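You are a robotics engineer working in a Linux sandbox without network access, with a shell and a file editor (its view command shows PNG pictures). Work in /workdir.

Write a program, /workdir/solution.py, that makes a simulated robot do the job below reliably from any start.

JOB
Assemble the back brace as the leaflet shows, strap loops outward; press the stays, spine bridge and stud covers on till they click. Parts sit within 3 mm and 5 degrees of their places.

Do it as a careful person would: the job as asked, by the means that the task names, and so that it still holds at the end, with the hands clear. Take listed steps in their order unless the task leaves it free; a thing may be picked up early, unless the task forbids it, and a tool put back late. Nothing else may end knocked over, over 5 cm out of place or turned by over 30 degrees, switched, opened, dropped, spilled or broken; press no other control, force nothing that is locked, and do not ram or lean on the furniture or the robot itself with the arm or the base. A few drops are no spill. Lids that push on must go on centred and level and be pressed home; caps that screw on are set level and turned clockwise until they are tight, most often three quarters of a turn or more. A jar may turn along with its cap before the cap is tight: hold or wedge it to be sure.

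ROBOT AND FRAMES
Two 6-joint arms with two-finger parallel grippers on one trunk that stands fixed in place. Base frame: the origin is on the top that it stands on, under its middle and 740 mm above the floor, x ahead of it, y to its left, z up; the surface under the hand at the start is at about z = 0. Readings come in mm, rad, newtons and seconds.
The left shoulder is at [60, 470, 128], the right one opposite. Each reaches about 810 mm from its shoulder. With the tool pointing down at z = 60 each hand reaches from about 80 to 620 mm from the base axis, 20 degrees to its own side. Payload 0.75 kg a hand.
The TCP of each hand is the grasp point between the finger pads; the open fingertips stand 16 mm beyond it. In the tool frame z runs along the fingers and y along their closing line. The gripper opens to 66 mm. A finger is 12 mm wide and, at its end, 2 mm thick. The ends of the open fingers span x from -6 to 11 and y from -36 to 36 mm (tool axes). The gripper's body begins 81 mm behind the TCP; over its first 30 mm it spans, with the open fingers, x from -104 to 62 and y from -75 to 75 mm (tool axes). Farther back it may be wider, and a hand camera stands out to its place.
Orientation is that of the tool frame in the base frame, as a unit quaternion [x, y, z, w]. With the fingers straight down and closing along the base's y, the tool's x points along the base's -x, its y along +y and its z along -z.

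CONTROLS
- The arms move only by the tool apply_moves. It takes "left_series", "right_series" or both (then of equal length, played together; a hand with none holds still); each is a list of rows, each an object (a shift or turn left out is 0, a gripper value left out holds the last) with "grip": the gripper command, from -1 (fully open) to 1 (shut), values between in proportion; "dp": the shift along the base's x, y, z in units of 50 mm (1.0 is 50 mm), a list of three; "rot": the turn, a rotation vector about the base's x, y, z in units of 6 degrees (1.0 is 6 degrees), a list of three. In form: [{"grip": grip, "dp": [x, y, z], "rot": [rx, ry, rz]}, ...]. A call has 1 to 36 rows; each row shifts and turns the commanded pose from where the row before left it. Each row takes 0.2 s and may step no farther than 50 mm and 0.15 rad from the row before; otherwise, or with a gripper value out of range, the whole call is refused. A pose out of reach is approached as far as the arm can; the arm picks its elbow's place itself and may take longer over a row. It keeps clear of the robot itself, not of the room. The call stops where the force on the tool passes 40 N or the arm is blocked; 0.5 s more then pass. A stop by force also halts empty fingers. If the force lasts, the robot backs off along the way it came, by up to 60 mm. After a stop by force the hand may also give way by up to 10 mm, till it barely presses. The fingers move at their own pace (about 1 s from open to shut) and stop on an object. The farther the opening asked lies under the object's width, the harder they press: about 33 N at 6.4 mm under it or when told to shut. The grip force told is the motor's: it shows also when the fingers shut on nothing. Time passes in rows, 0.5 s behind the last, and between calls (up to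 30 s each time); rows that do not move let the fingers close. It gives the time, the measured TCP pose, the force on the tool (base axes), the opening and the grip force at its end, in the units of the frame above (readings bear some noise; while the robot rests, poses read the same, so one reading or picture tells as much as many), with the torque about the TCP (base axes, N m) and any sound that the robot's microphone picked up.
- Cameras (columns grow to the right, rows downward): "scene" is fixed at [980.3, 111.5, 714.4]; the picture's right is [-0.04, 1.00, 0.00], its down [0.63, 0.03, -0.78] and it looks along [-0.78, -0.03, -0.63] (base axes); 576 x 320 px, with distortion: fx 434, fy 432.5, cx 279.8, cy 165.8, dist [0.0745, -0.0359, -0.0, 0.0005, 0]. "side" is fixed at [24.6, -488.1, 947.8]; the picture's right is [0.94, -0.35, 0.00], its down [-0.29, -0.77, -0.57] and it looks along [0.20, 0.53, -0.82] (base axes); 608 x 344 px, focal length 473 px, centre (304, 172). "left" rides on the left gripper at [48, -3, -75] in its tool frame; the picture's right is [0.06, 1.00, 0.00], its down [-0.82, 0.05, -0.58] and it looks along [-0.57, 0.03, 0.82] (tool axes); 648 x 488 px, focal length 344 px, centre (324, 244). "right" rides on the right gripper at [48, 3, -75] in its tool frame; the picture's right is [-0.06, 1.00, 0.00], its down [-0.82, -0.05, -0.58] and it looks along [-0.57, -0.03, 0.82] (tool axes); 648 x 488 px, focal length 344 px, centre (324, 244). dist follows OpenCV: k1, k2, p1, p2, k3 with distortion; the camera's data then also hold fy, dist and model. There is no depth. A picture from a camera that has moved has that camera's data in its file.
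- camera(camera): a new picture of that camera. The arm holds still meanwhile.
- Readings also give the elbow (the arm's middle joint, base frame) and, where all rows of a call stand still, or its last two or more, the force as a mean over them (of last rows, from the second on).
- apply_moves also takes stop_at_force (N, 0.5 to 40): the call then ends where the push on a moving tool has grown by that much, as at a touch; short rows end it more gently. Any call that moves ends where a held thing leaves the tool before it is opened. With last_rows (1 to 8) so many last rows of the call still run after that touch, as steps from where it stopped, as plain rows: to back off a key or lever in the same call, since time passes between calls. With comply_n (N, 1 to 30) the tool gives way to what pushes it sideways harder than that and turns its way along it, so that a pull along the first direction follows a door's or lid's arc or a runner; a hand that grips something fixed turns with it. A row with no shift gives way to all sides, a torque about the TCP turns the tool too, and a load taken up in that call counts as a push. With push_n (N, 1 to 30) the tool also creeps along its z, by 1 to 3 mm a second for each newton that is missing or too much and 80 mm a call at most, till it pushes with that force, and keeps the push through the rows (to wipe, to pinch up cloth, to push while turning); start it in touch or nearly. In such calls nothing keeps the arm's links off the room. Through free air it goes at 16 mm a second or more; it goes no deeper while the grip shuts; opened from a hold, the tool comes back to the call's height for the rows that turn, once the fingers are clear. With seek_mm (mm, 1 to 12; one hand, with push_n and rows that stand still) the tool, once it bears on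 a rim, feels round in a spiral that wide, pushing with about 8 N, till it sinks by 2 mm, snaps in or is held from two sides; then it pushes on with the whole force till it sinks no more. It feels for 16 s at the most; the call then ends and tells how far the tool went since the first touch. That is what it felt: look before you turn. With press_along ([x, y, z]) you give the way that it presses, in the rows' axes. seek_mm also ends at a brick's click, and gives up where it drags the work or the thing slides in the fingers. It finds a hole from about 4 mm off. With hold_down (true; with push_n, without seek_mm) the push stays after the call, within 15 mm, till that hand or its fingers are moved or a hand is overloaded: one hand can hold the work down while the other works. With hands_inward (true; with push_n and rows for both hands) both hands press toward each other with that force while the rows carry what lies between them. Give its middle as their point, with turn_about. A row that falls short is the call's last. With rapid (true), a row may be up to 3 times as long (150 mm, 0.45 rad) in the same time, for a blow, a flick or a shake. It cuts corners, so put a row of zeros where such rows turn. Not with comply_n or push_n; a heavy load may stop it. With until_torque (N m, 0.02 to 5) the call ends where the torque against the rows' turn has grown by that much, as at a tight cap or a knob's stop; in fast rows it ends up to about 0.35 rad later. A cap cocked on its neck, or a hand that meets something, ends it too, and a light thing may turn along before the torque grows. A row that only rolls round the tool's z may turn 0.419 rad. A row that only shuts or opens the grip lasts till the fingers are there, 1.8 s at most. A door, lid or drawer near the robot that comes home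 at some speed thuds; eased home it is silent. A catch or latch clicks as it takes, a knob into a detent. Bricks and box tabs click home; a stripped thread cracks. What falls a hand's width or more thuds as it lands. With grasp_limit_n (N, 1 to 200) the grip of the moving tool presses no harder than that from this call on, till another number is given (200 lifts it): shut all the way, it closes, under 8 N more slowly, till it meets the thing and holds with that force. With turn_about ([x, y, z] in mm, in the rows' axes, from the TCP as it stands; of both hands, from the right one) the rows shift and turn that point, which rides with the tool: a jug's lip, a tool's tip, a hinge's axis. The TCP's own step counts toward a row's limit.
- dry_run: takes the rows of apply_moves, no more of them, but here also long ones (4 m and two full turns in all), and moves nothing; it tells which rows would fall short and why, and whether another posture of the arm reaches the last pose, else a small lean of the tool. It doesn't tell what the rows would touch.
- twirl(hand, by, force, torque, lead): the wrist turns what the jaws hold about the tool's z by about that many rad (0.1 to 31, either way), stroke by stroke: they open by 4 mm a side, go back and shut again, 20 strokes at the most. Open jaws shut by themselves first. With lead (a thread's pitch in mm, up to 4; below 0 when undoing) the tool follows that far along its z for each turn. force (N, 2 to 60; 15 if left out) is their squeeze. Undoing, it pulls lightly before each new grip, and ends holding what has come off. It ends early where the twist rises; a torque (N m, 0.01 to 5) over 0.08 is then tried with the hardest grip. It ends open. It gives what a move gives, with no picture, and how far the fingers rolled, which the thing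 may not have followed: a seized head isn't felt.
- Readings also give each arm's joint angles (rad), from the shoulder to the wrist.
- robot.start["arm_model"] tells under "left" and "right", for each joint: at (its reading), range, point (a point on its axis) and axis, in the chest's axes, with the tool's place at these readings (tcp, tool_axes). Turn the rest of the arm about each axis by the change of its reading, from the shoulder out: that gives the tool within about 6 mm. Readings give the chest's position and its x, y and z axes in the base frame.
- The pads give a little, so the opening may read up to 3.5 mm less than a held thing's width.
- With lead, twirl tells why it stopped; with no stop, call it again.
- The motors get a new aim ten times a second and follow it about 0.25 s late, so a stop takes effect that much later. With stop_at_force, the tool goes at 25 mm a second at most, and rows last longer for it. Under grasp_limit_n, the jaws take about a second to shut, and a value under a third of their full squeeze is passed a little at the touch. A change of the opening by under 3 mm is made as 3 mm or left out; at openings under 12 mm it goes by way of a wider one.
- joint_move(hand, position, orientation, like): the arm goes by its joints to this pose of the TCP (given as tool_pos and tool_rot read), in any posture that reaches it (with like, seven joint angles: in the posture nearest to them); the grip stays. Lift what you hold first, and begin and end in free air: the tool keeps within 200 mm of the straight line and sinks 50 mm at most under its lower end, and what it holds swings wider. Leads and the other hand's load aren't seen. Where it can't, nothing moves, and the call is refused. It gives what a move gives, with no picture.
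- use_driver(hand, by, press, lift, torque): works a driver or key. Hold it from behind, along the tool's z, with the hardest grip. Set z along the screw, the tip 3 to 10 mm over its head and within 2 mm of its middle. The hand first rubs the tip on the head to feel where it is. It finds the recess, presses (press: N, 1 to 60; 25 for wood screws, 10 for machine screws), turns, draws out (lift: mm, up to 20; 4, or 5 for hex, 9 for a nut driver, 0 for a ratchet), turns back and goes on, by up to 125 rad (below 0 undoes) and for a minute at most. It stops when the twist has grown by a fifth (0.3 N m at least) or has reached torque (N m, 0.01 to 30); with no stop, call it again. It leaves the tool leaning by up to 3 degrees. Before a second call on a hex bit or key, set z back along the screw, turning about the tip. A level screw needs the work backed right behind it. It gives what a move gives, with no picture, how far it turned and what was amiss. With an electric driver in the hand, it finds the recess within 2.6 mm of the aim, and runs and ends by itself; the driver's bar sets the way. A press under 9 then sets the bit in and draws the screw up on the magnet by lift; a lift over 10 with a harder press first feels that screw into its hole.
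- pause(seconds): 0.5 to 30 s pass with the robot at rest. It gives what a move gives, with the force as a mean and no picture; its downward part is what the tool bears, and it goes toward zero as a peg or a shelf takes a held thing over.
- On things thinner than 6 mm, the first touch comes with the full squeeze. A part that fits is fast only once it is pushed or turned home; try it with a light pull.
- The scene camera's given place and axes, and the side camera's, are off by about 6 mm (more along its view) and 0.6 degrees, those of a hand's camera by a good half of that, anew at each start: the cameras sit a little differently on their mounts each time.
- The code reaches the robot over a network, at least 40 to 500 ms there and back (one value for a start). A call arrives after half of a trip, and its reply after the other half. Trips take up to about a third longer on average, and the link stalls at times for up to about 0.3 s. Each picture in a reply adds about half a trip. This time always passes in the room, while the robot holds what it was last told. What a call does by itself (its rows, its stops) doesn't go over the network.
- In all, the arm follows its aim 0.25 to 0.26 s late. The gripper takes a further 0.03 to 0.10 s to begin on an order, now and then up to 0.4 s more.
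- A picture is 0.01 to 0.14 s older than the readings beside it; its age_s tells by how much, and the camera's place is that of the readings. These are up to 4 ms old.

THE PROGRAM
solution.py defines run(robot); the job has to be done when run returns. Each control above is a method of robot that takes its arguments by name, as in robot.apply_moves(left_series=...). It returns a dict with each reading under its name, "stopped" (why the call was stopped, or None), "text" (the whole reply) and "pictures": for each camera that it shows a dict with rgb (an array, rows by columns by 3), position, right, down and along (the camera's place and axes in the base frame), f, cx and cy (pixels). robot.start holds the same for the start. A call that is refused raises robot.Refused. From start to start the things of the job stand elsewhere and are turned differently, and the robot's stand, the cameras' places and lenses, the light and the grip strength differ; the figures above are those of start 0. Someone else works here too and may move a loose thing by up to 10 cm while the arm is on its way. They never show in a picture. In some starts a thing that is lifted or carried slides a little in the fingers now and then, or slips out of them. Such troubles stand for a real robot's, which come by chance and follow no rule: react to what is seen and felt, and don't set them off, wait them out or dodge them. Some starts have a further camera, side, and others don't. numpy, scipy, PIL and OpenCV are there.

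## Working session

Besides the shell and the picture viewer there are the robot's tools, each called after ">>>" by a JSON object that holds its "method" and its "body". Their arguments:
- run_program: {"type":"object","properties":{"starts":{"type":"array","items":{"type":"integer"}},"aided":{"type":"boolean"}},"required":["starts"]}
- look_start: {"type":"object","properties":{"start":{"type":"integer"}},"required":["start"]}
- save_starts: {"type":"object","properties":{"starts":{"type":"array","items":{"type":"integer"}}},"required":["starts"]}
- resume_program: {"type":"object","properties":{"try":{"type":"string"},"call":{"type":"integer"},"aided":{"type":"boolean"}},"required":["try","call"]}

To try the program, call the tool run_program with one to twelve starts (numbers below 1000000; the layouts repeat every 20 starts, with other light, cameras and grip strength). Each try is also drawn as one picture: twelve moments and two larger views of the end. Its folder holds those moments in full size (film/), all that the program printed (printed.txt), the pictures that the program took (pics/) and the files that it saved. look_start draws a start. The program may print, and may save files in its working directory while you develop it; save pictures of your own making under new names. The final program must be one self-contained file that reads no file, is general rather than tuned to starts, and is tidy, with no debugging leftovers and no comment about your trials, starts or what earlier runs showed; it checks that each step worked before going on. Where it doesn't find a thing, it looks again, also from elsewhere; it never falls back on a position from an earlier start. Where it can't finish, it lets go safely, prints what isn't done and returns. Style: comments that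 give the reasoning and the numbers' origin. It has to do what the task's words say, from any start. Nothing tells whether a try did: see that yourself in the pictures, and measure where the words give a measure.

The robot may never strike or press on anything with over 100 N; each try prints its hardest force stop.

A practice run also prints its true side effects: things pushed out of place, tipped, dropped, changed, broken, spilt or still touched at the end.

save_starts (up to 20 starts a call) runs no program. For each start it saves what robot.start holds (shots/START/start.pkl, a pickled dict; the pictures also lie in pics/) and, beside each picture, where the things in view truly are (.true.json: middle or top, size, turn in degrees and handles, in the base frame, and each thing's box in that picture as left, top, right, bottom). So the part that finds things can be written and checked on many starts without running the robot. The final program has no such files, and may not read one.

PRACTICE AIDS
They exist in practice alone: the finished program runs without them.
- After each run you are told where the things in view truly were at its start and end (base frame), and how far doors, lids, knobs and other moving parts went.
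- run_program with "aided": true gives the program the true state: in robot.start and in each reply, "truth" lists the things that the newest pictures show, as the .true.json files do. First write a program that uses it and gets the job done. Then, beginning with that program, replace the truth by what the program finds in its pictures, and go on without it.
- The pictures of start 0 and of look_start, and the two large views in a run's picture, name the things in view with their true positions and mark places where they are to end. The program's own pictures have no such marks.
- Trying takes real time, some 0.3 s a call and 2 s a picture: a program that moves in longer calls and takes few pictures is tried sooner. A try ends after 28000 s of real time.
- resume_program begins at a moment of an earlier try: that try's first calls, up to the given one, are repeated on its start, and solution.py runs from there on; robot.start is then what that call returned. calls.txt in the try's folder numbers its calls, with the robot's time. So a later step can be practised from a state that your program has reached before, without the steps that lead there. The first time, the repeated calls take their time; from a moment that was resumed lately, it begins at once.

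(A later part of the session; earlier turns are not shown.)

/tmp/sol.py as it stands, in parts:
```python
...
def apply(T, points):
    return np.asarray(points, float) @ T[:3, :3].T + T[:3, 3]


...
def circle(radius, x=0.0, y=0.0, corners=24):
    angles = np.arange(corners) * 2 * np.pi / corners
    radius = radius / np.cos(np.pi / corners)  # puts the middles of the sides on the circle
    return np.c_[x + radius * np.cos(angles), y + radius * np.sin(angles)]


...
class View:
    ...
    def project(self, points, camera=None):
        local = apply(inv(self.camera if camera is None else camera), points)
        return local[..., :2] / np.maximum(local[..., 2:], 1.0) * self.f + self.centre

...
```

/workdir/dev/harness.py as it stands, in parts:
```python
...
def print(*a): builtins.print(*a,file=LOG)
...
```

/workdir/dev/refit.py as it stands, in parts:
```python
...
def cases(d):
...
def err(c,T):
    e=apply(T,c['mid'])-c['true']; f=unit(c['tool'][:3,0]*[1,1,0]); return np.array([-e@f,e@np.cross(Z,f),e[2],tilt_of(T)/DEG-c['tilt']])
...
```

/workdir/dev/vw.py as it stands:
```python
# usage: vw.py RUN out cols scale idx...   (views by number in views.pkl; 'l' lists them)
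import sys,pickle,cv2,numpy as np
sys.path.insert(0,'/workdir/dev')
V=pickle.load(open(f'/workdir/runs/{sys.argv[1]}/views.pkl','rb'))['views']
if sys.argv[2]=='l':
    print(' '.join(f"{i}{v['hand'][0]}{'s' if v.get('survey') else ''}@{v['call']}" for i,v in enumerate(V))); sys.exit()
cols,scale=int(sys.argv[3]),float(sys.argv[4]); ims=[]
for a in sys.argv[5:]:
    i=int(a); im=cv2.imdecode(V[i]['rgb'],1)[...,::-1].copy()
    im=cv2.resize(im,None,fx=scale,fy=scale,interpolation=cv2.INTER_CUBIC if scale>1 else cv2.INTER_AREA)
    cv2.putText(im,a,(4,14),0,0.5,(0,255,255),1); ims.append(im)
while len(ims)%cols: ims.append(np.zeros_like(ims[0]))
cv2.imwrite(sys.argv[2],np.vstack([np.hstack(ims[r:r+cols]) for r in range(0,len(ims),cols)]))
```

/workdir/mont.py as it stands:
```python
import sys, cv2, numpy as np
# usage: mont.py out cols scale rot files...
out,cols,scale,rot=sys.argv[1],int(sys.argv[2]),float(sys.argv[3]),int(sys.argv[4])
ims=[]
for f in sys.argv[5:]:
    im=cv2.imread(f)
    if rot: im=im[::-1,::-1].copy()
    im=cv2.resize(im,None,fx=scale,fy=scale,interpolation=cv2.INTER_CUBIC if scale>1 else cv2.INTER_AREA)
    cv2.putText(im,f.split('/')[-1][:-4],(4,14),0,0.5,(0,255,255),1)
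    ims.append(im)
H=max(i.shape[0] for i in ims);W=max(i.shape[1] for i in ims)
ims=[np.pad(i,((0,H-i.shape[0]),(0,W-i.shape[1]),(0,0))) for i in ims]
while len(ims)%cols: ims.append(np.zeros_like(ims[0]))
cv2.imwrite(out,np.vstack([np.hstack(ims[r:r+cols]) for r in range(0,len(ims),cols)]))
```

View /tmp/a.png

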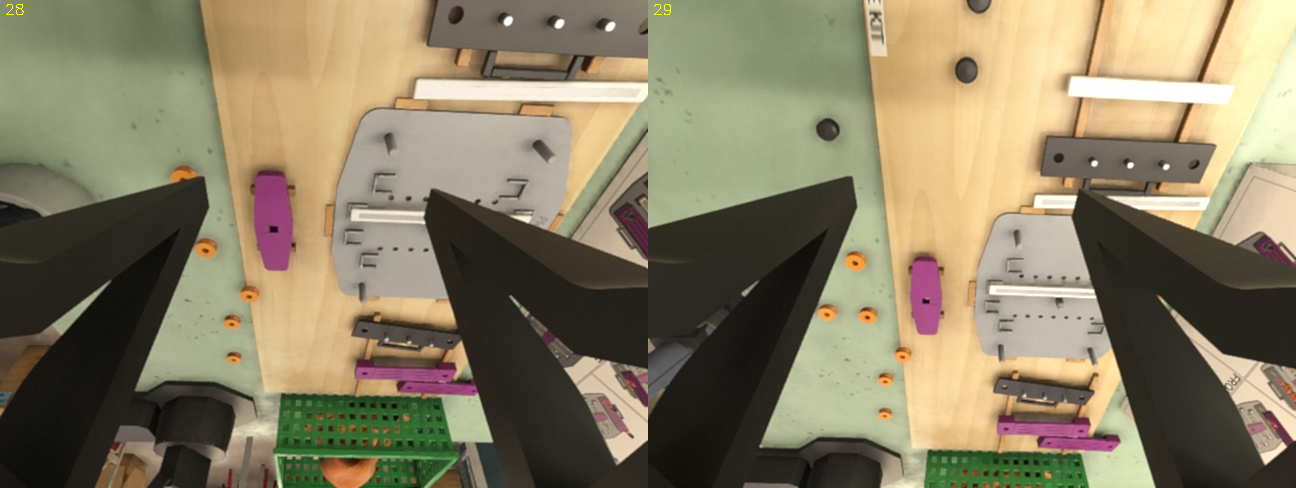

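View /tmp/b.png

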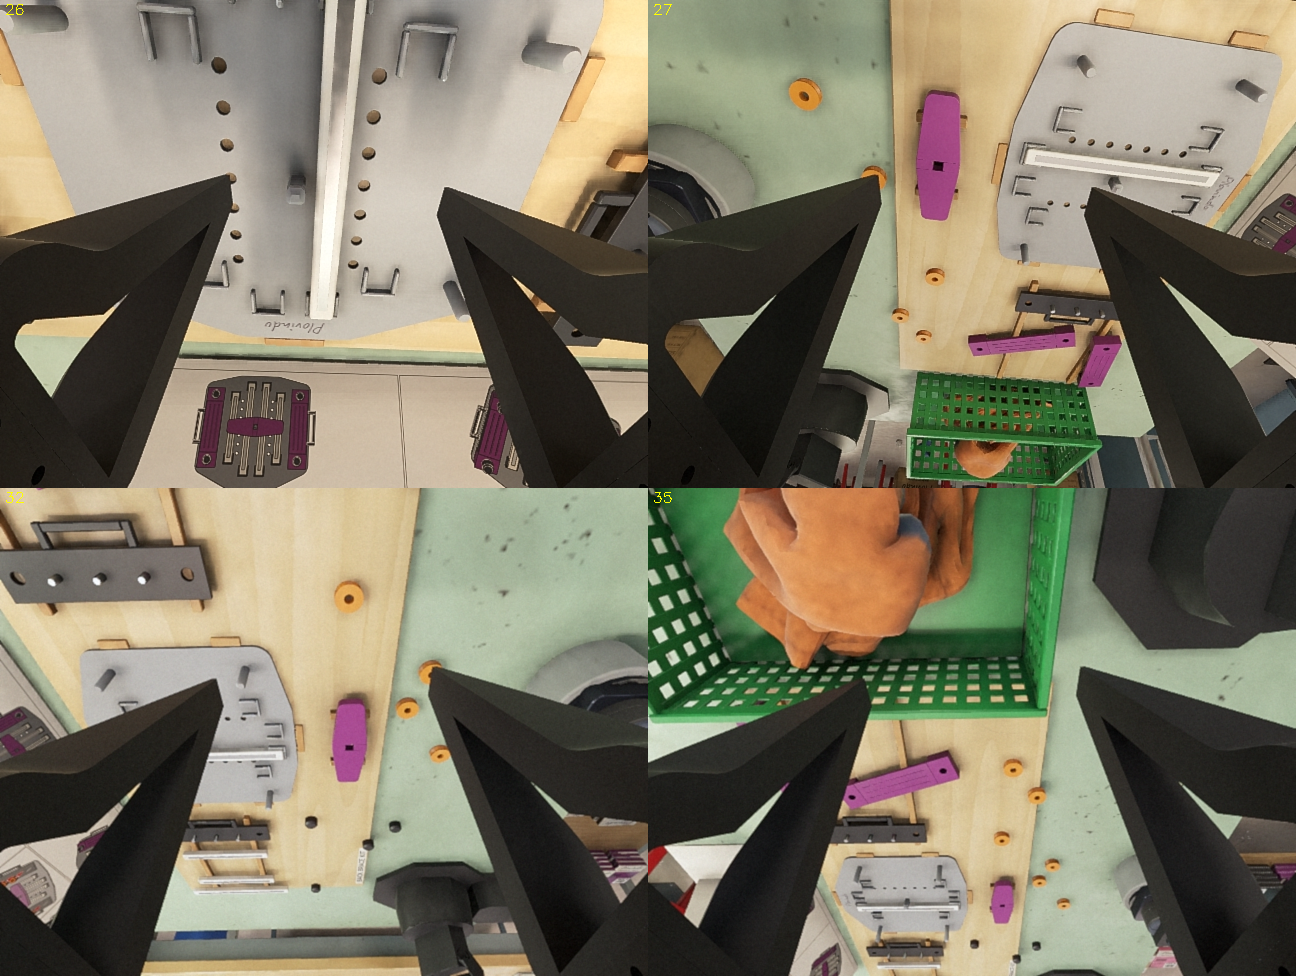

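View /tmp/c.png

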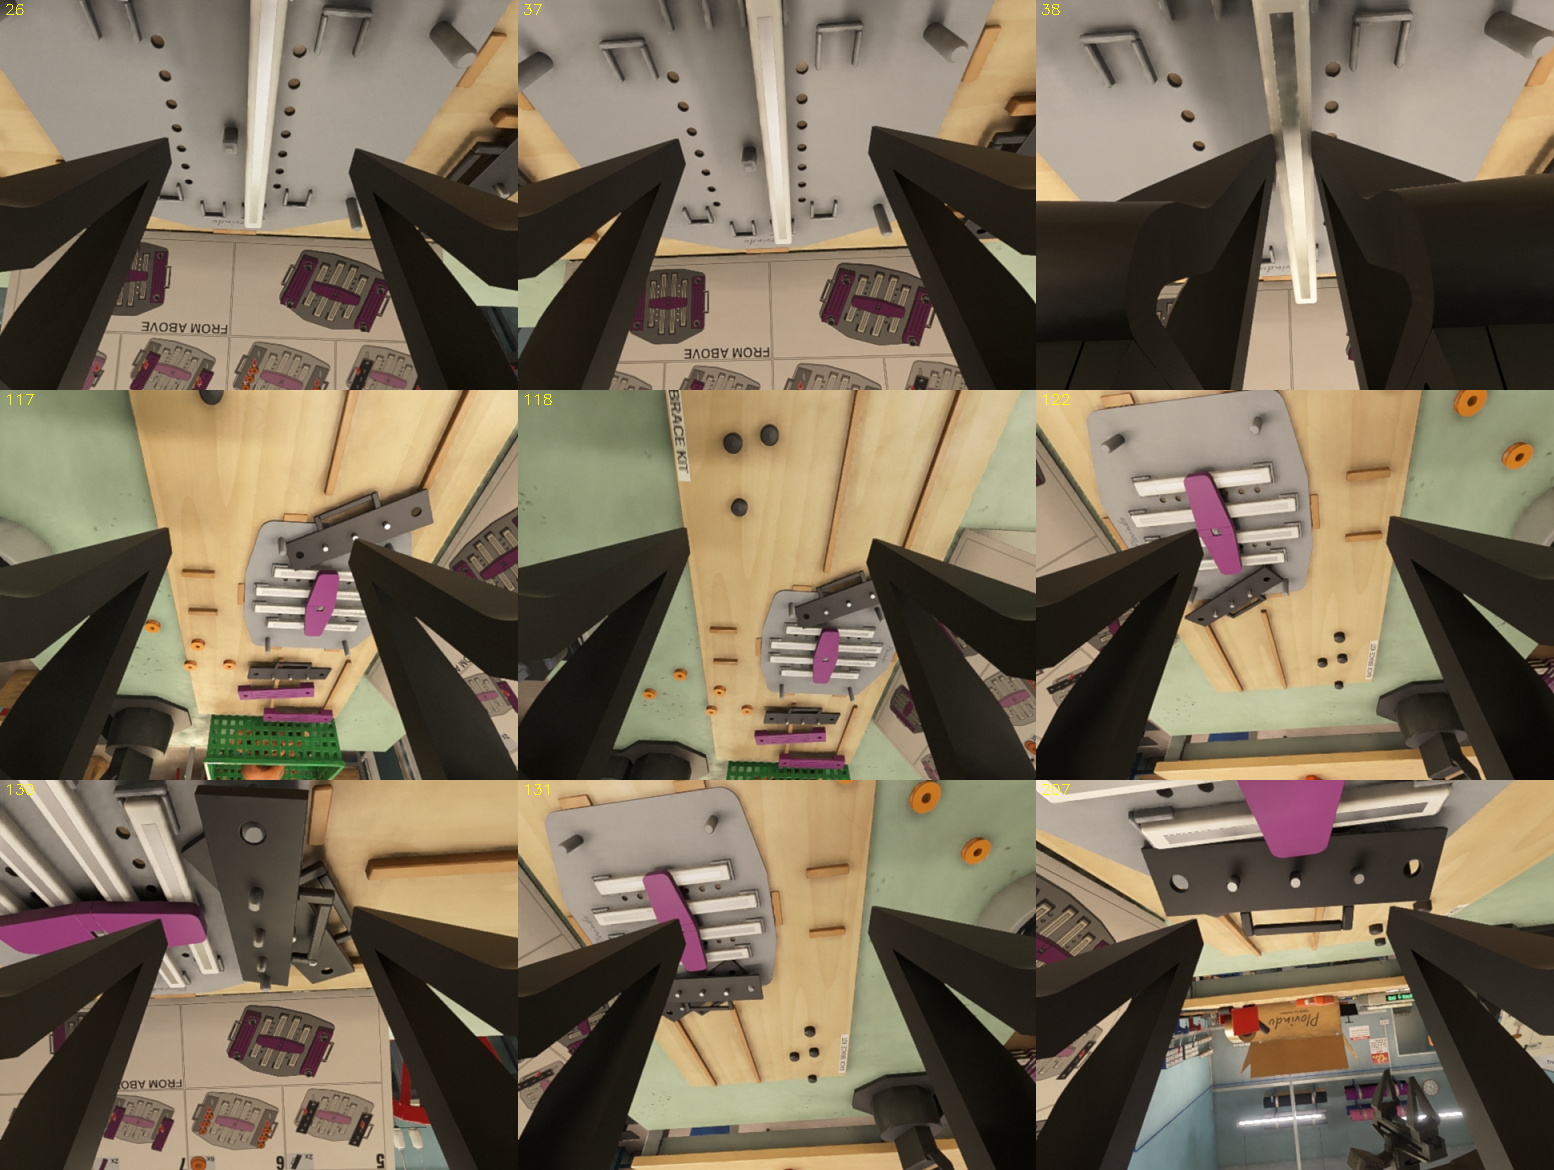

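```bash
cd /workdir; cut -c1-200 runs/030_start9/log.txt | sed -n 2,42p; cat dev/tfind.py dev/truth.py dev/core.py; cat dev/refit.py
```

```text
0 long stay [ 24. 366.  17.] ('left', (-36, 2.5, 0, 18), 5.5, True)
   lying #24 182 0.92 0.76 [-2.7 -0.7  0.6  0.  -0.5 -0.1] z 17.4
   down @66 z 20.8 F [0. 1. 2.] w 25.9 [-1.4  0.1  0.2]   
   shut @67 z 20.5 F [ 1. -1.  2.] w 12.8    
   held #25 148 0.76 0.39 [-0.2  0.  -0.1  0.1  0.   0.2] z 47.6
   panel #25 195 0.97 0.94 [ 0.1  0.2  0.1 -0.  -0.   0. ] z 0.1
   lowered 0.6 @84 z 17.5 F [ 1. -2.  7.] w 12.8    [[-0.5,0.5,-6.9],[-0.6,0.8,-6.1],[-0.7,0.7,-4.7],[-0.5,0.9,-3.9],[-0.4,0.3,-1.5],[-0.6,0.5,-0.7],[-0.6,0.5,-0.6]]
   seated #26 167 0.96 0.04 [-0.   0.3  0.  -0.  -0.8 -0.1] z 13.0
Step 1: the long stay does not sit at its place.
   stock 19 of 19 [('pley', -237, -83, -1, 0), ('pley', -301, -144, 0, 0), ('sver', -133, 285, 9, 0), ('pley', -295, -33, 0, 0), ('sver', -128, 222, 9, 0), ('sver', -98, 294, 9, 0), ('pley', -169, -11
0 long stay [ 3. 16. 15.] ('right', (-36, 2.5, 0, 10), 4.7, True)
   lying #37 181 1.0 1.0 [-0.5  0.3  3.4  0.5  1.7 -0. ] z 18.4
   down @123 z 21.0 F [-2. -2.  1.] w 25.9 [ 0.3 -0.3  0.6]   
   shut @124 z 20.9 F [-2. -1.  4.] w 12.8    
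   held #38 152 0.87 0.86 [-0.3 -0.3 -0.2  0.1 -0.4 -0.1] z 41.3
   panel #38 137 0.99 1.0 [-0.1  0.   0.  -0.  -0.  -0. ] z 0.0
   lowered 4.5 @139 z 20.5 F [ 0. -1. 10.] w 12.8    [[0.1,0.1,-6.9],[0.1,-0.6,-4.9],[0.0,-0.5,-4.6],[0.0,-0.6,-4.5],[-0.0,-0.6,-4.5]]
   held #39 152 0.94 0.92 [-0.1 -0.2 -0.2 -0.  -0.  -0.2] z 37.7
   panel #39 131 0.94 0.8 [ 0.1 -0.9 -0.  -0.  -0.   0.1] z -0.0
   lowered 3.6 @151 z 19.9 F [-2. -1. 11.] w 12.8    [[0.1,2.2,-8.2],[1.0,-0.1,-4.8],[0.9,-0.2,-4.3],[0.6,-0.6,-4.1],[0.5,-0.7,-3.9],[0.1,-1.3,-3.6]]
   held #40 150 0.95 0.93 [ 0.  -0.1 -0.2  0.   0.3 -0.1] z 38.4
   panel #40 132 0.94 0.84 [ 0.8  0.2 -0.1 -0.  -0.  -0. ] z -0.1
   lowered 4.2 @163 z 20.7 F [-2. -4.  8.] w 12.8    [[0.6,0.7,-7.5],[0.9,0.5,-6.1],[0.6,0.2,-4.3],[0.4,0.0,-4.2],[0.0,-0.5,-4.2]]
   held #41 156 0.9 0.87 [ 0.1  0.1  0.6  0.  -1.1  0.1] z 40.9
   panel #41 142 0.94 0.77 [ 0.1 -0.2 -0.1 -0.  -0.   0. ] z -0.1
   lowered 3.3 @175 z 20.0 F [-3. -4.  7.] w 12.8    [[0.4,0.7,-5.6],[0.3,-0.0,-3.7],[-0.1,-0.6,-3.6],[-0.2,-0.8,-3.4],[-0.1,-0.9,-3.3]]
   held #42 157 0.88 0.85 [-0.   0.  -0.1  0.  -0.1  0. ] z 40.2
   panel #42 136 0.94 0.81 [-0.2 -0.1 -0.  -0.  -0.   0. ] z -0.0
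   lowered 3.2 @188 z 19.9 F [-5. -8.  9.] w 12.8    [[0.7,1.0,-4.1],[0.7,0.7,-3.7],[0.7,0.6,-3.6],[0.7,0.7,-3.2],[0.7,0.5,-3.2]]
   held #43 156 0.92 0.89 [ 0.1 -0.   0.1  0.  -0.1 -0.1] z 39.7
   panel #43 141 0.96 0.92 [ 0.1  0.5 -0.1 -0.  -0.  -0.2] z -0.1
   lowered 3.4 @201 z 19.8 F [ 0.  2. 11.] w 12.8    [[0.8,-0.7,-7.3],[1.0,-0.8,-3.4],[1.0,-1.0,-3.3],[0.9,-1.2,-3.4],[0.9,-1.2,-3.4]]
   held #44 155 0.91 0.9 [ 0.1 -0.  -0.2 -0.   0.4 -0. ] z 39.4
   panel #44 136 0.95 0.81 [-0.2 -0.5  0.  -0.  -0.   0.1] z 0.0
   lowered 3.2 @213 z 19.8 F [-2. -3.  7.] w 12.8    [[1.2,-0.1,-3.5],[0.8,-0.7,-3.4],[0.7,-0.8,-3.3],[0.6,-0.9,-3.2]]
Step 1: the long stay would not go on.
   stock 19 of 19 [('pley', -237, -84, 0, 0), ('pley', -302, -144, 0, 0), ('sver', -133, 285, 9, 0), ('pley', -296, -33, 0, 0), ('sver', -128, 222, 8, 0), ('sver', -98, 294, 9, 0), ('pley', -169, -114
0 long stay [ 5. 16. 15.] ('right', (22, 2.5, 0, -10), 4.6, True)
   lying #55 144 0.99 1.0 [-1.4 -0.1  3.4 -0.5 -1.6  0.1] z 18.4
   down @261 z 20.5 F [-2. -4.  1.] w 25.7 [2.2 2.9 1.2]   [[0.2,-0.2,-1.1],[-0.2,-0.2,0.2]]
   down @266 z 20.8 F [-2. -3.  1.] w 25.7 [1.3 2.2 0.9]   
import sys,time; sys.path.insert(0,'/workdir/dev')
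from exp import *
import truth,io,contextlib,core
core.self_debug=lambda k,p,s,f: print('   ',k.name,p[:2],round(float(s),2),f.count,round(f.support,2),round(f.weakest,2),f.pose[:3,3].round(),round(tilt_of(f.pose)/DEG))
for d in sys.argv[1:]:
    vs,D=loadviews(d); vs=[v for v,j in zip(vs,D['views']) if j.get('survey')][:10] or vs[8:12]+vs[20:24]; t=time.time()
    basket=find_basket(vs); print(d,'basket',None if basket is None else basket[:,1].max())
    tall=tall_things(D['stands'][0],[(60,470,0),(60,-470,0)],basket)
    ground=stamped(np.zeros(MAP_CELLS,np.float32),[(JIG,np.eye(4)),(PANEL,np.eye(4))])
    buf=io.StringIO()
    with contextlib.redirect_stdout(buf if len(sys.argv)>2 else sys.stdout): parts=find_parts(vs,[k for k,_ in STEPS],ground,tall>60,[])
    print(len(parts),'parts',len(buf.getvalue().splitlines()),'tries',round(time.time()-t,1),'s')
    py,T=truth.truth(int(d.split('start')[1])); err=[]
    for t in T:
        c=[apply(p.pose,[0,8 if p.kind is CARRIER else 0,7 if p.kind is CARRIER else p.kind.size[2]/2]) for p in parts]; i=np.argmin([np.linalg.norm(x-t['w']) for x in c]); e=c[i]-t['w']; err.append(e)
        if np.abs(e).max()>1.5 or parts[i].kind.name[-4:]!=t['name'][-4:] or abs(tilt_of(parts[i].pose)/DEG-t['tilt'])>3: print('  BAD',t['name'],t['w'],t['tilt'],parts[i].kind.name,e,round(tilt_of(parts[i].pose)/DEG))
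    print('  mean',np.mean(err,0),'sd',np.std(err,0))
import json,glob
import numpy as np
def truth(n):
    T={}
    for f in glob.glob(f'/workdir/shots/{n%20}/pics/*.true.json'):
        for t in json.load(open(f))['things']: T[(t['name'],tuple(t['centre']))]=t
    py=max(k[1][1] for k in T if k[0]=='pulley carrier')-167
    for t in T.values(): t['w']=np.array(t['centre'])-[380,py,0]
    return py,list(T.values())
if __name__=='__main__':
  for n in range(20):
    py,T=truth(n)
    print(n,py,[(t['name'][-5:],*t['w'].astype(int).tolist(),int(t['yaw']),t['tilt']) for t in T if t['tilt'] or t['name'] in('pulley cover','pulley carrier') and t['w'][1]<0 and not (t['w'][0]==25 and t['w'][2]==24)])
import json
import glob,os
for _f in [os.path.basename(p)[:-3] for p in sorted(glob.glob('/workdir/src/*.py'))]: exec(compile(open(f'/workdir/src/{_f}.py').read(),f'/workdir/src/{_f}.py','exec'))
def loadview(path):
    j=json.load(open(path[:-4]+'.json')); j['rgb']=cv2.imread(path)[:,:,::-1].copy()
    U,_,V=np.linalg.svd(np.array([j['right'],j['down'],j['along']]).T)
    v=View(j,pose(j['position'],U@V)); v.path=path; return v
def draw(view,fits,s=2):
    im=cv2.resize(view.rgb[:,:,::-1],None,fx=s,fy=s,interpolation=cv2.INTER_CUBIC)
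    im[~cv2.resize(view.free.astype(np.uint8),None,fx=s,fy=s,interpolation=cv2.INTER_NEAREST).astype(bool),0]+=40
    for f in fits:
        if not f.count: continue
        k=0
        for v,e in f.sets:
            if v is view:
                for p,m in zip(e.pixel,f.miss[k:k+len(e)]):
                    cv2.circle(im,tuple(int(round(a)) for a in((p+0.5)*s-0.5)*16),16,(0,255,0) if abs(m)<0.6 else (255,255,0) if abs(m)<1.2 else (0,0,255),-1,cv2.LINE_AA,4)
            k+=len(e)
    return im
def nominal_mount(h):
    s=1 if h=='left' else -1
    return pose((47.9,-3*s,-74.5),rot(Z*-s*3.45*DEG)@rot(Y*-35*DEG)@np.array([[0,-1,0],[1,0,0],[0,0,1.]]))
def fit_mount(views,h,opening=66.):
    M=nominal_mount(h); vs=[]
    import copy
    for v in views: u=copy.copy(v); u.camera=np.eye(4); vs.append(u)
    # tool pose in the camera frame
    T=inv(M); A=np.eye(6); t=T[:3,3]; A[:3,3:]=-np.array([[0,-t[2],t[1]],[t[2],0,-t[0]],[-t[1],t[0],0]])
    f=Fit(vs,[(finger_shape(opening),np.eye(4))],T,A@spread(2.2,2.2,4.5,.35,.35,.35)@A.T)
    return inv(f.pose),f
import pickle
def loadviews(d):
    D=pickle.load(open(f'/workdir/runs/{d}/views.pkl','rb')); out=[]
    for j in D['views']:
        if j['rgb'].ndim<3: j['rgb']=cv2.imdecode(j['rgb'],1)
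        v=View(j,j['camera']); v.free=np.unpackbits(j['free']).reshape(v.free.shape).astype(bool); v.hand=j['hand']; v.joints=j['joints']; v.opening=j['opening']; out.append(v)
    return out,D
def topdown(views,z,x0=-380,x1=200,y0=-620,y1=620,s=1.0):
    """rows: x from far to near; columns: y from left to right (robot's view)"""
    xs=np.arange(x1,x0,-s); ys=np.arange(y1,y0,-s)
    P=np.stack([*np.meshgrid(xs,ys,indexing='ij'),np.full((len(xs),len(ys)),float(z))],-1)
    best=np.zeros(P.shape[:2]); im=np.zeros(P.shape,np.uint8)
    for v in views:
        px=v.project(P); d=P-v.camera[:3,3]; r=np.linalg.norm(d,axis=-1)
        w=v.shows(px)*(d@v.camera[:3,2]>20)*(-d[...,2]/r)**3
        c=cv2.remap(v.rgb,px.astype(np.float32),None,cv2.INTER_LINEAR)
        m=w>best; im[m]=c[m]; best[m]=w[m]
    return im[:,:,::-1].copy()
def grid(im,x0,x1,y0,y1,s,step=20):
    for x in range(int(np.ceil(x0/step)*step),int(x1),step):
        r=int(round((x1-x)/s)); im[r,::4]=(255,0,0); cv2.putText(im,str(x),(1,r-2),0,.35,(200,0,0))
    for y in range(int(np.ceil(y0/step)*step)+step,int(y1),step):
        c=int(round((y1-y)/s)); im[::4,c]=(255,0,0); cv2.putText(im,str(y),(c+1,10),0,.35,(200,0,0))
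    return im
import sys; sys.path.insert(0,'/workdir/dev')
from exp import *
import rec,truth,re
KINDS={k.name:k for k,_ in STEPS}
def cases(d):
    L=rec.load('/workdir/runs/'+d); vs,D=loadviews(d); py,_=truth.truth(int(d.split('start')[1]))
    kind=None; names={}
    for line in open(f'/workdir/runs/{d}/log.txt'):
        m=re.match(r'\d+ ([a-z ]+) \[',line)
        if m: kind=KINDS[m.group(1)]
        m=re.search(r'#(\d+)',line)
        if m: names[int(m.group(1))]=kind
    for i,(v,j) in enumerate(zip(vs,D['views'])):
        for what,T,T0 in j.get('fits',[]):
            if what in('panel','carrier') or i not in names: continue
            k=names[i]; things=[t for t in L[j['call']-D.get('offset',0)][2].get('truth',[]) if t['name'][-6:]==k.name[-6:] and t['name'][:4]==k.name[:4].replace('pull','lace' if k is PULLEY else 'pull')]
            if not things: continue
            mid=np.array([0,8,7] if k is CARRIER else [0,0,k.size[2]/2])
            c=np.array([t['centre'] for t in things])-[380,py,0]; n=np.argmin(np.linalg.norm(c-apply(T0,mid),axis=1))
            if np.linalg.norm(c[n]-apply(T0,mid))>15: continue
            others=[(PANEL,np.eye(4))]+[(KINDS[nm].shape,P) for nm,P in j['bodies'] if np.linalg.norm(P[:3,3]-T0[:3,3])>3]
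            yield dict(d=d,i=i,what='held' if what=='SLID' else what,kind=k,view=v,T0=T0,T=T,true=c[n],tilt=things[n]['tilt'],mid=mid,tool=j['tool'],others=others)
def err(c,T):
    e=apply(T,c['mid'])-c['true']; f=unit(c['tool'][:3,0]*[1,1,0]); return np.array([-e@f,e@np.cross(Z,f),e[2],tilt_of(T)/DEG-c['tilt']])
if __name__=='__main__':
  C=[c for d in sys.argv[1:] for c in cases(d)]
  for group,sel in(('stay',lambda k:k.tint==WHITE),('long',lambda k:k in(CARRIER,COVER)),('round',lambda k:not k.turns)):
    cs=[c for c in C if c['what']=='held' and sel(c['kind'])]
    print(group,len(cs))
    def rep(name,E): E=np.array(E); print('  %-34s'%str(name),'mean',E.mean(0),'rms',np.sqrt((E**2).mean(0)),'max',np.abs(E).max(0))
    rep('prior',[err(c,c['T0']) for c in cs]); rep('old',[err(c,c['T']) for c in cs])
    for sig in((1,.15,.6,.4,1,.3),(.6,.15,1,.4,2,.3),(1,.2,2,.5,3,.4),(2,.2,2.5,.5,4,.4),(4,.3,3,1,6,1)):
        E=[];S=[]
        for c in cs:
            tool=c['tool']; lever=shifting(tool[:3,3],c['T0'][:3,3])
            f=Fit([c['view']],c['kind'].shape,c['T0'],lever@doubt(tool,sig,apply(tool,TIP))@lever.T); E.append(err(c,f.pose)); S.append((f.support,f.swell))
        rep(sig,E); print('      support/swell',np.mean(S,0),np.std(S,0))
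```

```bash
cd /workdir; python mont.py /tmp/a.png 2 0.66 0 runs/030_start9/fit_024_lying.jpg runs/030_start9/fit_025_held.jpg runs/030_start9/fit_026_seated.jpg runs/030_start9/fit_037_lying.jpg; python dev/vw.py 030_start8 /tmp/b.png 3 0.8 8 9 10 11 19 20
```

```text
(no output)
```

View /tmp/a.png

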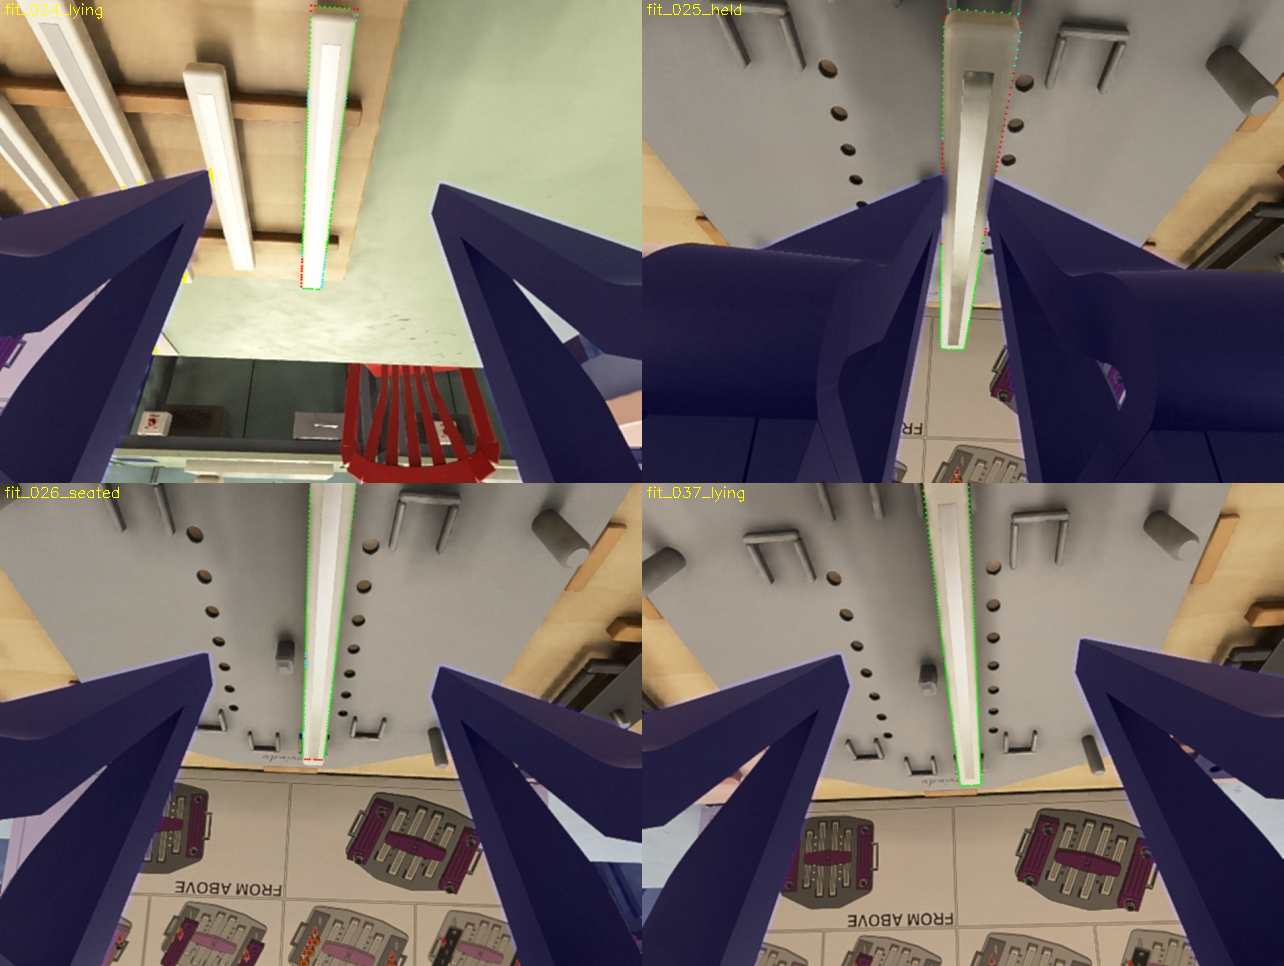

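View /tmp/b.png

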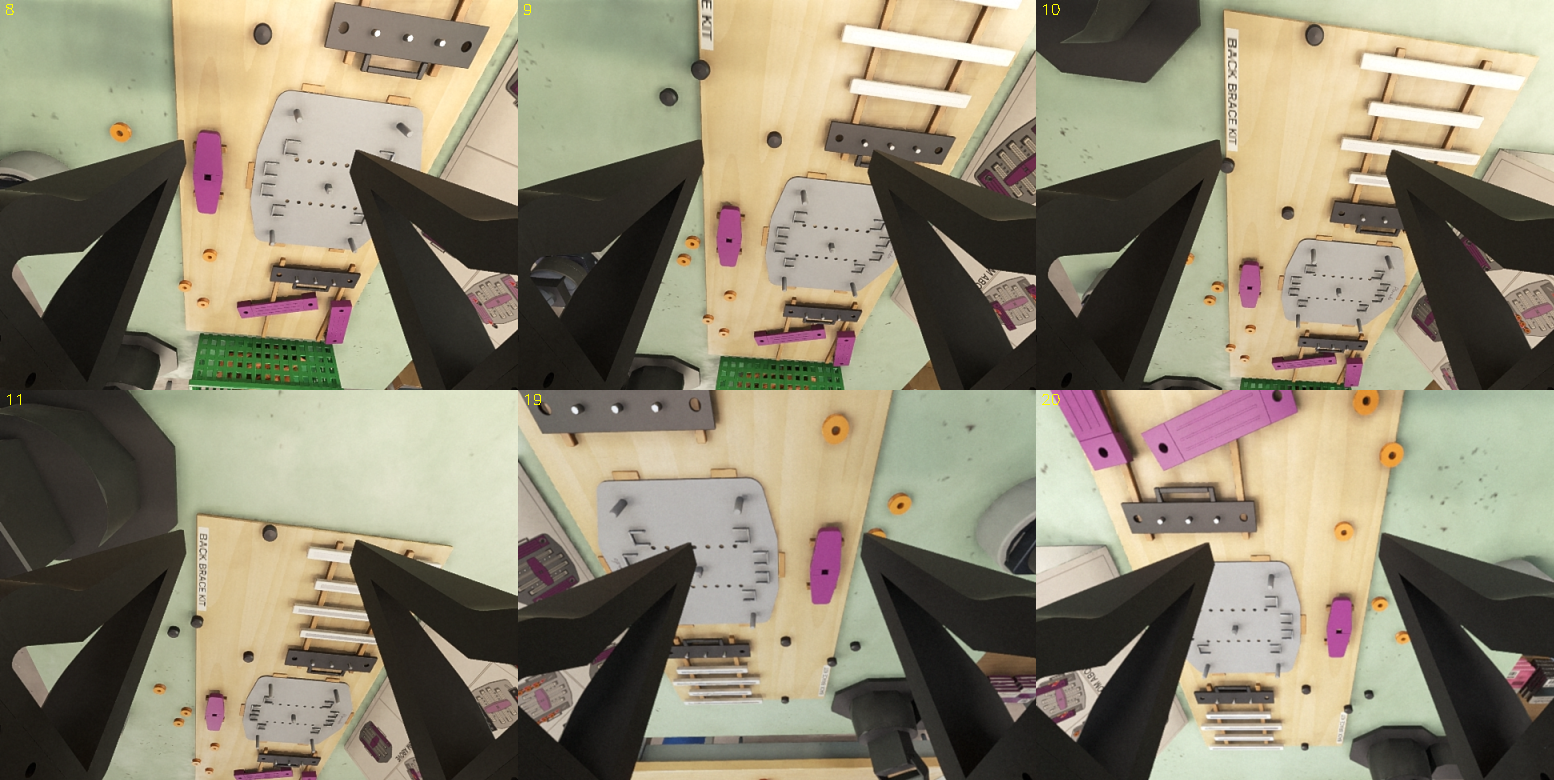

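```bash
cd /workdir; cat > /tmp/z.py <<'E'
import sys; sys.path.insert(0,'/workdir/dev')
from refit import *
runs=[d.split('/')[-1] for d in sorted(glob.glob('/workdir/runs/02[349]*')+glob.glob('/workdir/runs/030*'))]
C=[]
for d in runs:
    try: C+=[c for c in cases(d) if c['kind'].tint==WHITE]
    except Exception as e: print(d,repr(e))
pickle.dump([{k:v for k,v in c.items() if k not in('others','kind')}|dict(kname=c['kind'].name) for c in C if c['what'] in('lying',)][:0],open('/tmp/x.pkl','wb'))
ims=[]
for what in('lying','held','seated'):
    cs=[c for c in C if c['what']==what]
    E=np.array([err(c,c['T']) for c in cs]); print(what,len(cs),E.mean(0),E.std(0))
    for c,e in zip(cs,E):
        if abs(e[0])>1.6: print('  ',c['d'],c['i'],e,err(c,c['T0']))
for c in [c for c in C if c['what']=='lying'][::3]+[c for c in C if c['d']=='030_start9' and c['i'] in(24,25)]:
    v=c['view']; L=c['kind'].size[0]/2; row=[]
    T=c['T'].copy()
    for end in(-1,1):
        p=v.project(apply(T,[end*L,0,7.4])); 
        row.append((p[1],p))
    tiles=[]
    for _,p in sorted(row,key=lambda r:r[0]):
        im=cv2.getRectSubPix(np.pad(v.rgb[...,::-1],((200,200),(200,200),(0,0))).copy(),(50,40),tuple(np.clip(p+200,30,850).astype(float)))
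        im=cv2.resize(im,None,fx=3,fy=3,interpolation=cv2.INTER_CUBIC); cv2.circle(im,(75,60),2,(0,0,255),-1); tiles.append(im)
    im=np.vstack(tiles); cv2.putText(im,c['d'][-4:]+' %d %.1f'%(c['i'],err(c,c['T'])[0]),(2,12),0,.45,(255,0,0)); ims.append(im)
while len(ims)%10: ims.append(ims[0]*0)
cv2.imwrite('/tmp/a.png',np.vstack([np.hstack(ims[i:i+10]) for i in range(0,len(ims),10)]))
E
python /tmp/z.py
```

```text
024_start1 FileNotFoundError(2, 'No such file or directory')
024_start11 FileNotFoundError(2, 'No such file or directory')
024_start17 FileNotFoundError(2, 'No such file or directory')
024_start3 FileNotFoundError(2, 'No such file or directory')
024_start5 FileNotFoundError(2, 'No such file or directory')
lying 59 [-0.29 -0.04  0.09  0.48] [1.55 0.23 1.78 3.22]
   023_start1 29 [-9.97 -0.   -1.28  0.08] [-10.    -0.02   0.     0.  ]
   030_start9 24 [-3.34 -0.36  0.36  0.5 ] [-0.57 -1.02 -0.2   0.05]
   030_start9 55 [-1.99  0.35  2.42 -1.86] [-0.57  0.24 -1.01 -0.15]
   030_start9 93 [ 4.37 -0.17 -2.68 -1.71] [ 0.04 -0.31 -1.06 -0.25]
held 64 [ 1.33 -0.32 -4.11  0.33] [3.01 0.89 3.68 1.33]
   023_start1 28 [ 9.41 -0.45 -3.94  0.61] [ 0.2  -0.02 -0.21 -0.75]
   023_start3 31 [ 7.19  0.45 -2.65  2.65] [ 0.32  0.13 -0.91  0.11]
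   023_start3 55 [ 2.89  0.28 -2.27  6.44] [ 0.4  -0.13  0.02  0.17]
   023_start3 56 [ 7.89 -0.29 -3.12  3.23] [ 2.95 -0.25 -3.29 -2.96]
   023_start3 57 [15.93  0.26 -4.02  3.04] [ 8.03  0.34 -2.84 -2.78]
   023_start3 87 [ 2.32 -0.19  0.92  1.79] [ 0.8  -0.53 -0.36  0.22]
   023_start3 88 [ 5.35 -0.22 -1.72  1.91] [ 2.14 -0.05  1.76 -2.57]
   023_start3 89 [ 5.96  0.29 -1.99  0.57] [ 6.37  0.26 -0.67 -2.79]
   023_start3 90 [ 2.01 -0.14 -2.82 -0.99] [ 5.06 -0.17 -1.1  -1.87]
   023_start3 91 [ 2.27 -0.3  -2.24 -1.41] [ 2.32 -0.31 -2.01 -1.55]
   023_start3 92 [ 2.36 -0.01 -4.37  0.87] [ 2.71 -0.08 -2.3  -0.81]
   023_start3 93 [ 2.27  0.48 -4.97 -2.69] [ 2.    0.5  -5.16 -2.93]
   029_start11 28 [  1.95  -2.06 -10.8    0.71] [  2.    -2.25 -10.49   0.41]
   029_start11 31 [  2.1   -1.02 -10.27   0.76] [  1.76  -1.13 -10.31   0.18]
   029_start11 34 [ 3.64  0.89 -5.79  0.28] [ 3.15  0.9  -5.69  0.32]
   029_start2 28 [ 2.04 -0.05 -8.36  0.07] [ 1.88 -0.18 -8.47  0.17]
   029_start4 25 [ 3.23 -2.11 -3.77  0.27] [ 3.02 -2.06 -3.86  0.31]
   030_start6 39 [ 1.85  0.08 -3.82  0.29] [ 1.75 -0.42 -3.77  0.21]
   030_start6 47 [-2.1  -1.1  -9.8   0.62] [ -3.04  -0.5  -10.22   0.33]
   030_start9 25 [-2.44  0.19 -4.38 -0.82] [-2.29  0.21 -4.3  -0.75]
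   030_start9 56 [-6.32 -0.78 -2.87 -1.14] [-5.99 -0.96 -3.   -1.42]
   030_start9 81 [ 4.56 -1.39 -3.79  0.71] [ 5.15 -1.15 -3.57  0.55]
seated 47 [ 0.5  -0.16 -0.3   0.34] [1.44 0.36 0.86 0.4 ]
   023_start1 26 [ 1.97 -0.46 -2.53  1.06] [ 0.99 -1.17 -1.    0.  ]
   023_start10 29 [ 1.94 -0.6  -2.08  0.59] [ 0.01 -0.44 -1.    0.  ]
   023_start3 32 [ 8.11  0.1  -1.88 -0.9 ] [ 7.12 -0.39 -3.   -2.  ]
   030_start9 26 [-2.98 -0.5  -2.99 -1.21] [-2.92 -0.23 -3.   -2.  ]
   030_start9 82 [-2.3  -0.62  0.48 -0.17] [-2.93 -0.3  -3.   -2.  ]
   030_start9 112 [ 1.61 -0.02 -0.54  0.83] [ 1.24  0.05 -1.    0.  ]
```

View /tmp/a.png

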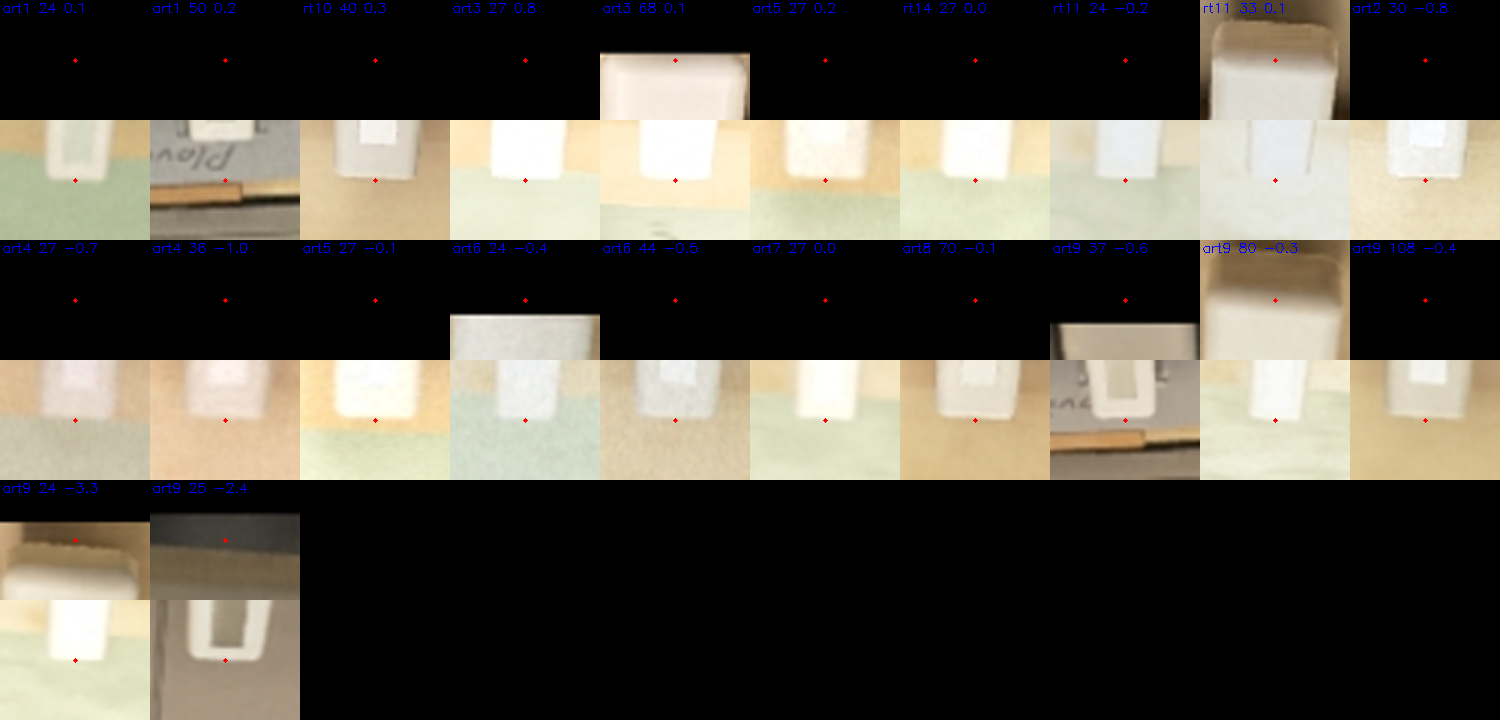

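```bash
cd /workdir; python dev/tfind.py 030_start8; grep stock runs/030_start8/log.txt | head -3 | cut -c1-700
```

```text
030_start8 basket -409.0
    pulley [-256.   40.] 7.77 113 0.91 0.89 [-263.   36.   -0.] 0
    pulley [-210.  -28.] 5.55 116 0.84 0.76 [-214.  -34.   -0.] 0
    pulley [-226.  -82.] 5.2 93 0.81 0.71 [-230.  -77.   -0.] 0
    spine bridge [-156.    0.] 5.17 434 0.99 0.93 [-155.   -0.   16.] 0
    pulley [-158. -282.] 4.93 135 0.89 0.78 [-159. -282.    8.] 0
    pulley [-190. -236.] 4.61 121 0.81 0.71 [-191. -236.    9.] 0
    stud cover [-108.  160.] 4.45 136 0.87 0.8 [-108.  160.    9.] 0
    pulley [-150. -154.] 4.1 202 0.85 0.71 [-150. -153.    9.] 0
    stud cover [-226.  194.] 4.09 51 0.86 0.78 [-230.  192.   -0.] 0
    pulley cover [ -22. -266.] 3.42 467 0.95 0.89 [ -22. -267.    8.] 1
    stud cover [-106.  380.] 3.01 100 0.9 0.84 [-107.  380.    9.] 0
    stud cover [-194.  228.] 2.7 79 0.82 0.78 [-192.  227.    9.] 0
    pulley cover [ 106. -302.] 2.69 370 0.92 0.75 [ 100. -304.   13.] 4
    short stay [ 30. 230.] 2.62 101 1.0 1.0 [ 25. 234.  17.] 0
    long stay [ 30. 276.] 2.35 201 0.98 0.97 [ 25. 278.  17.] 0
    short stay [ 10. 364.] 1.88 106 0.93 0.31 [  6. 366.  17.] 0
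    pulley carrier [  24. -176.] 1.62 847 0.86 0.79 [  25. -175.   17.] 0
    pulley carrier [ 26. 174.] 1.56 777 0.9 0.87 [ 25. 175.  17.] 0
    long stay [ 46. 320.] 1.34 129 0.81 0.2 [ 45. 322.  17.] 0
    long stay [ 74. 364.] 1.27 58 0.33 0.04 [ 70. 366.  17.] 0
    long stay [ 58. 320.] 1.17 122 0.75 0.15 [ 54. 322.  17.] 0
    long stay [ 34. 320.] 1.16 136 0.74 0.01 [ 31. 322.  17.] 0
    long stay [ 86. 364.] 1.14 92 0.49 0.04 [ 82. 365.  16.] 8
    long stay [124. -10.] 1.13 107 0.82 0.63 [128.  -8.  10.] 54
19 parts 0 tries 14.0 s
  BAD short stay [ 25. 321.  21.] 0 long stay [  0.17 -43.41  -0.41] 0
  BAD long stay [ 25. 365.  21.] 0 short stay [-19.45   0.74  -0.25] 0
  mean [-1.33 -2.44 -0.41] sd [ 4.68 10.58  0.29]
   stock 19 of 19 [('pley', -263, 36, 0, 0), ('pley', -214, -34, 0, 0), ('pley', -230, -77, 0, 0), ('pley', -159, -282, 8, 0), ('pley', -191, -236, 9, 0), ('sver', -108, 160, 9, 0), ('pley', -150, -153, 9, 0), ('sver', -230, 192, 0, 0), ('pver', -22, -267, 8, 1), ('sver', -107, 380, 9, 0), ('sver', -192, 227, 9, 0), ('pver', 100, -304, 13, 4)]
   stock 18 of 18 [('pley', -263, 37, 0, 0), ('pley', -214, -34, 0, 0), ('pley', -231, -76, 0, 0), ('sdge', -155, 0, 17, 0), ('pley', -159, -282, 8, 0), ('pley', -191, -236, 8, 0), ('sver', -108, 160, 8, 0), ('pley', -150, -153, 9, 0), ('sver', -230, 191, 0, 0), ('pver', -21, -267, 8, 1), ('sver', -107, 381, 9, 0), ('sver', -192, 227, 9, 0), ('pver', 100, -303, 14, 4), ('stay', 26, 233, 16, 0), ('stay', 5, 366, 17, 0), ('pier', 25, -175, 16, 0), ('pier', 25, 175, 16, 0), ('ltay', -57, -402, -1, 0)]
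   stock 18 of 18 [('pley', -263, 36, -1, 0), ('pley', -214, -34, 0, 0), ('pley', -231, -76, 0, 0), ('sdge', -155, 0, 17, 0), ('pley', -159, -282, 8, 0), ('pley', -191, -236, 9, 0), ('sver', -108, 160, 8, 0), ('pley', -150, -153, 9, 0), ('sver', -230, 192, -1, 0), ('pver', -22, -267, 8, 1), ('sver', -107, 381, 9, 0), ('sver', -192, 226, 9, 0), ('pver', 100, -303, 14, 4), ('stay', 26, 233, 16, 0), ('stay', 5, 366, 17, 0), ('pier', 25, -175, 17, 0), ('pier', 25, 175, 16, 0), ('ltay', -80, -398, 1, 0)]
```

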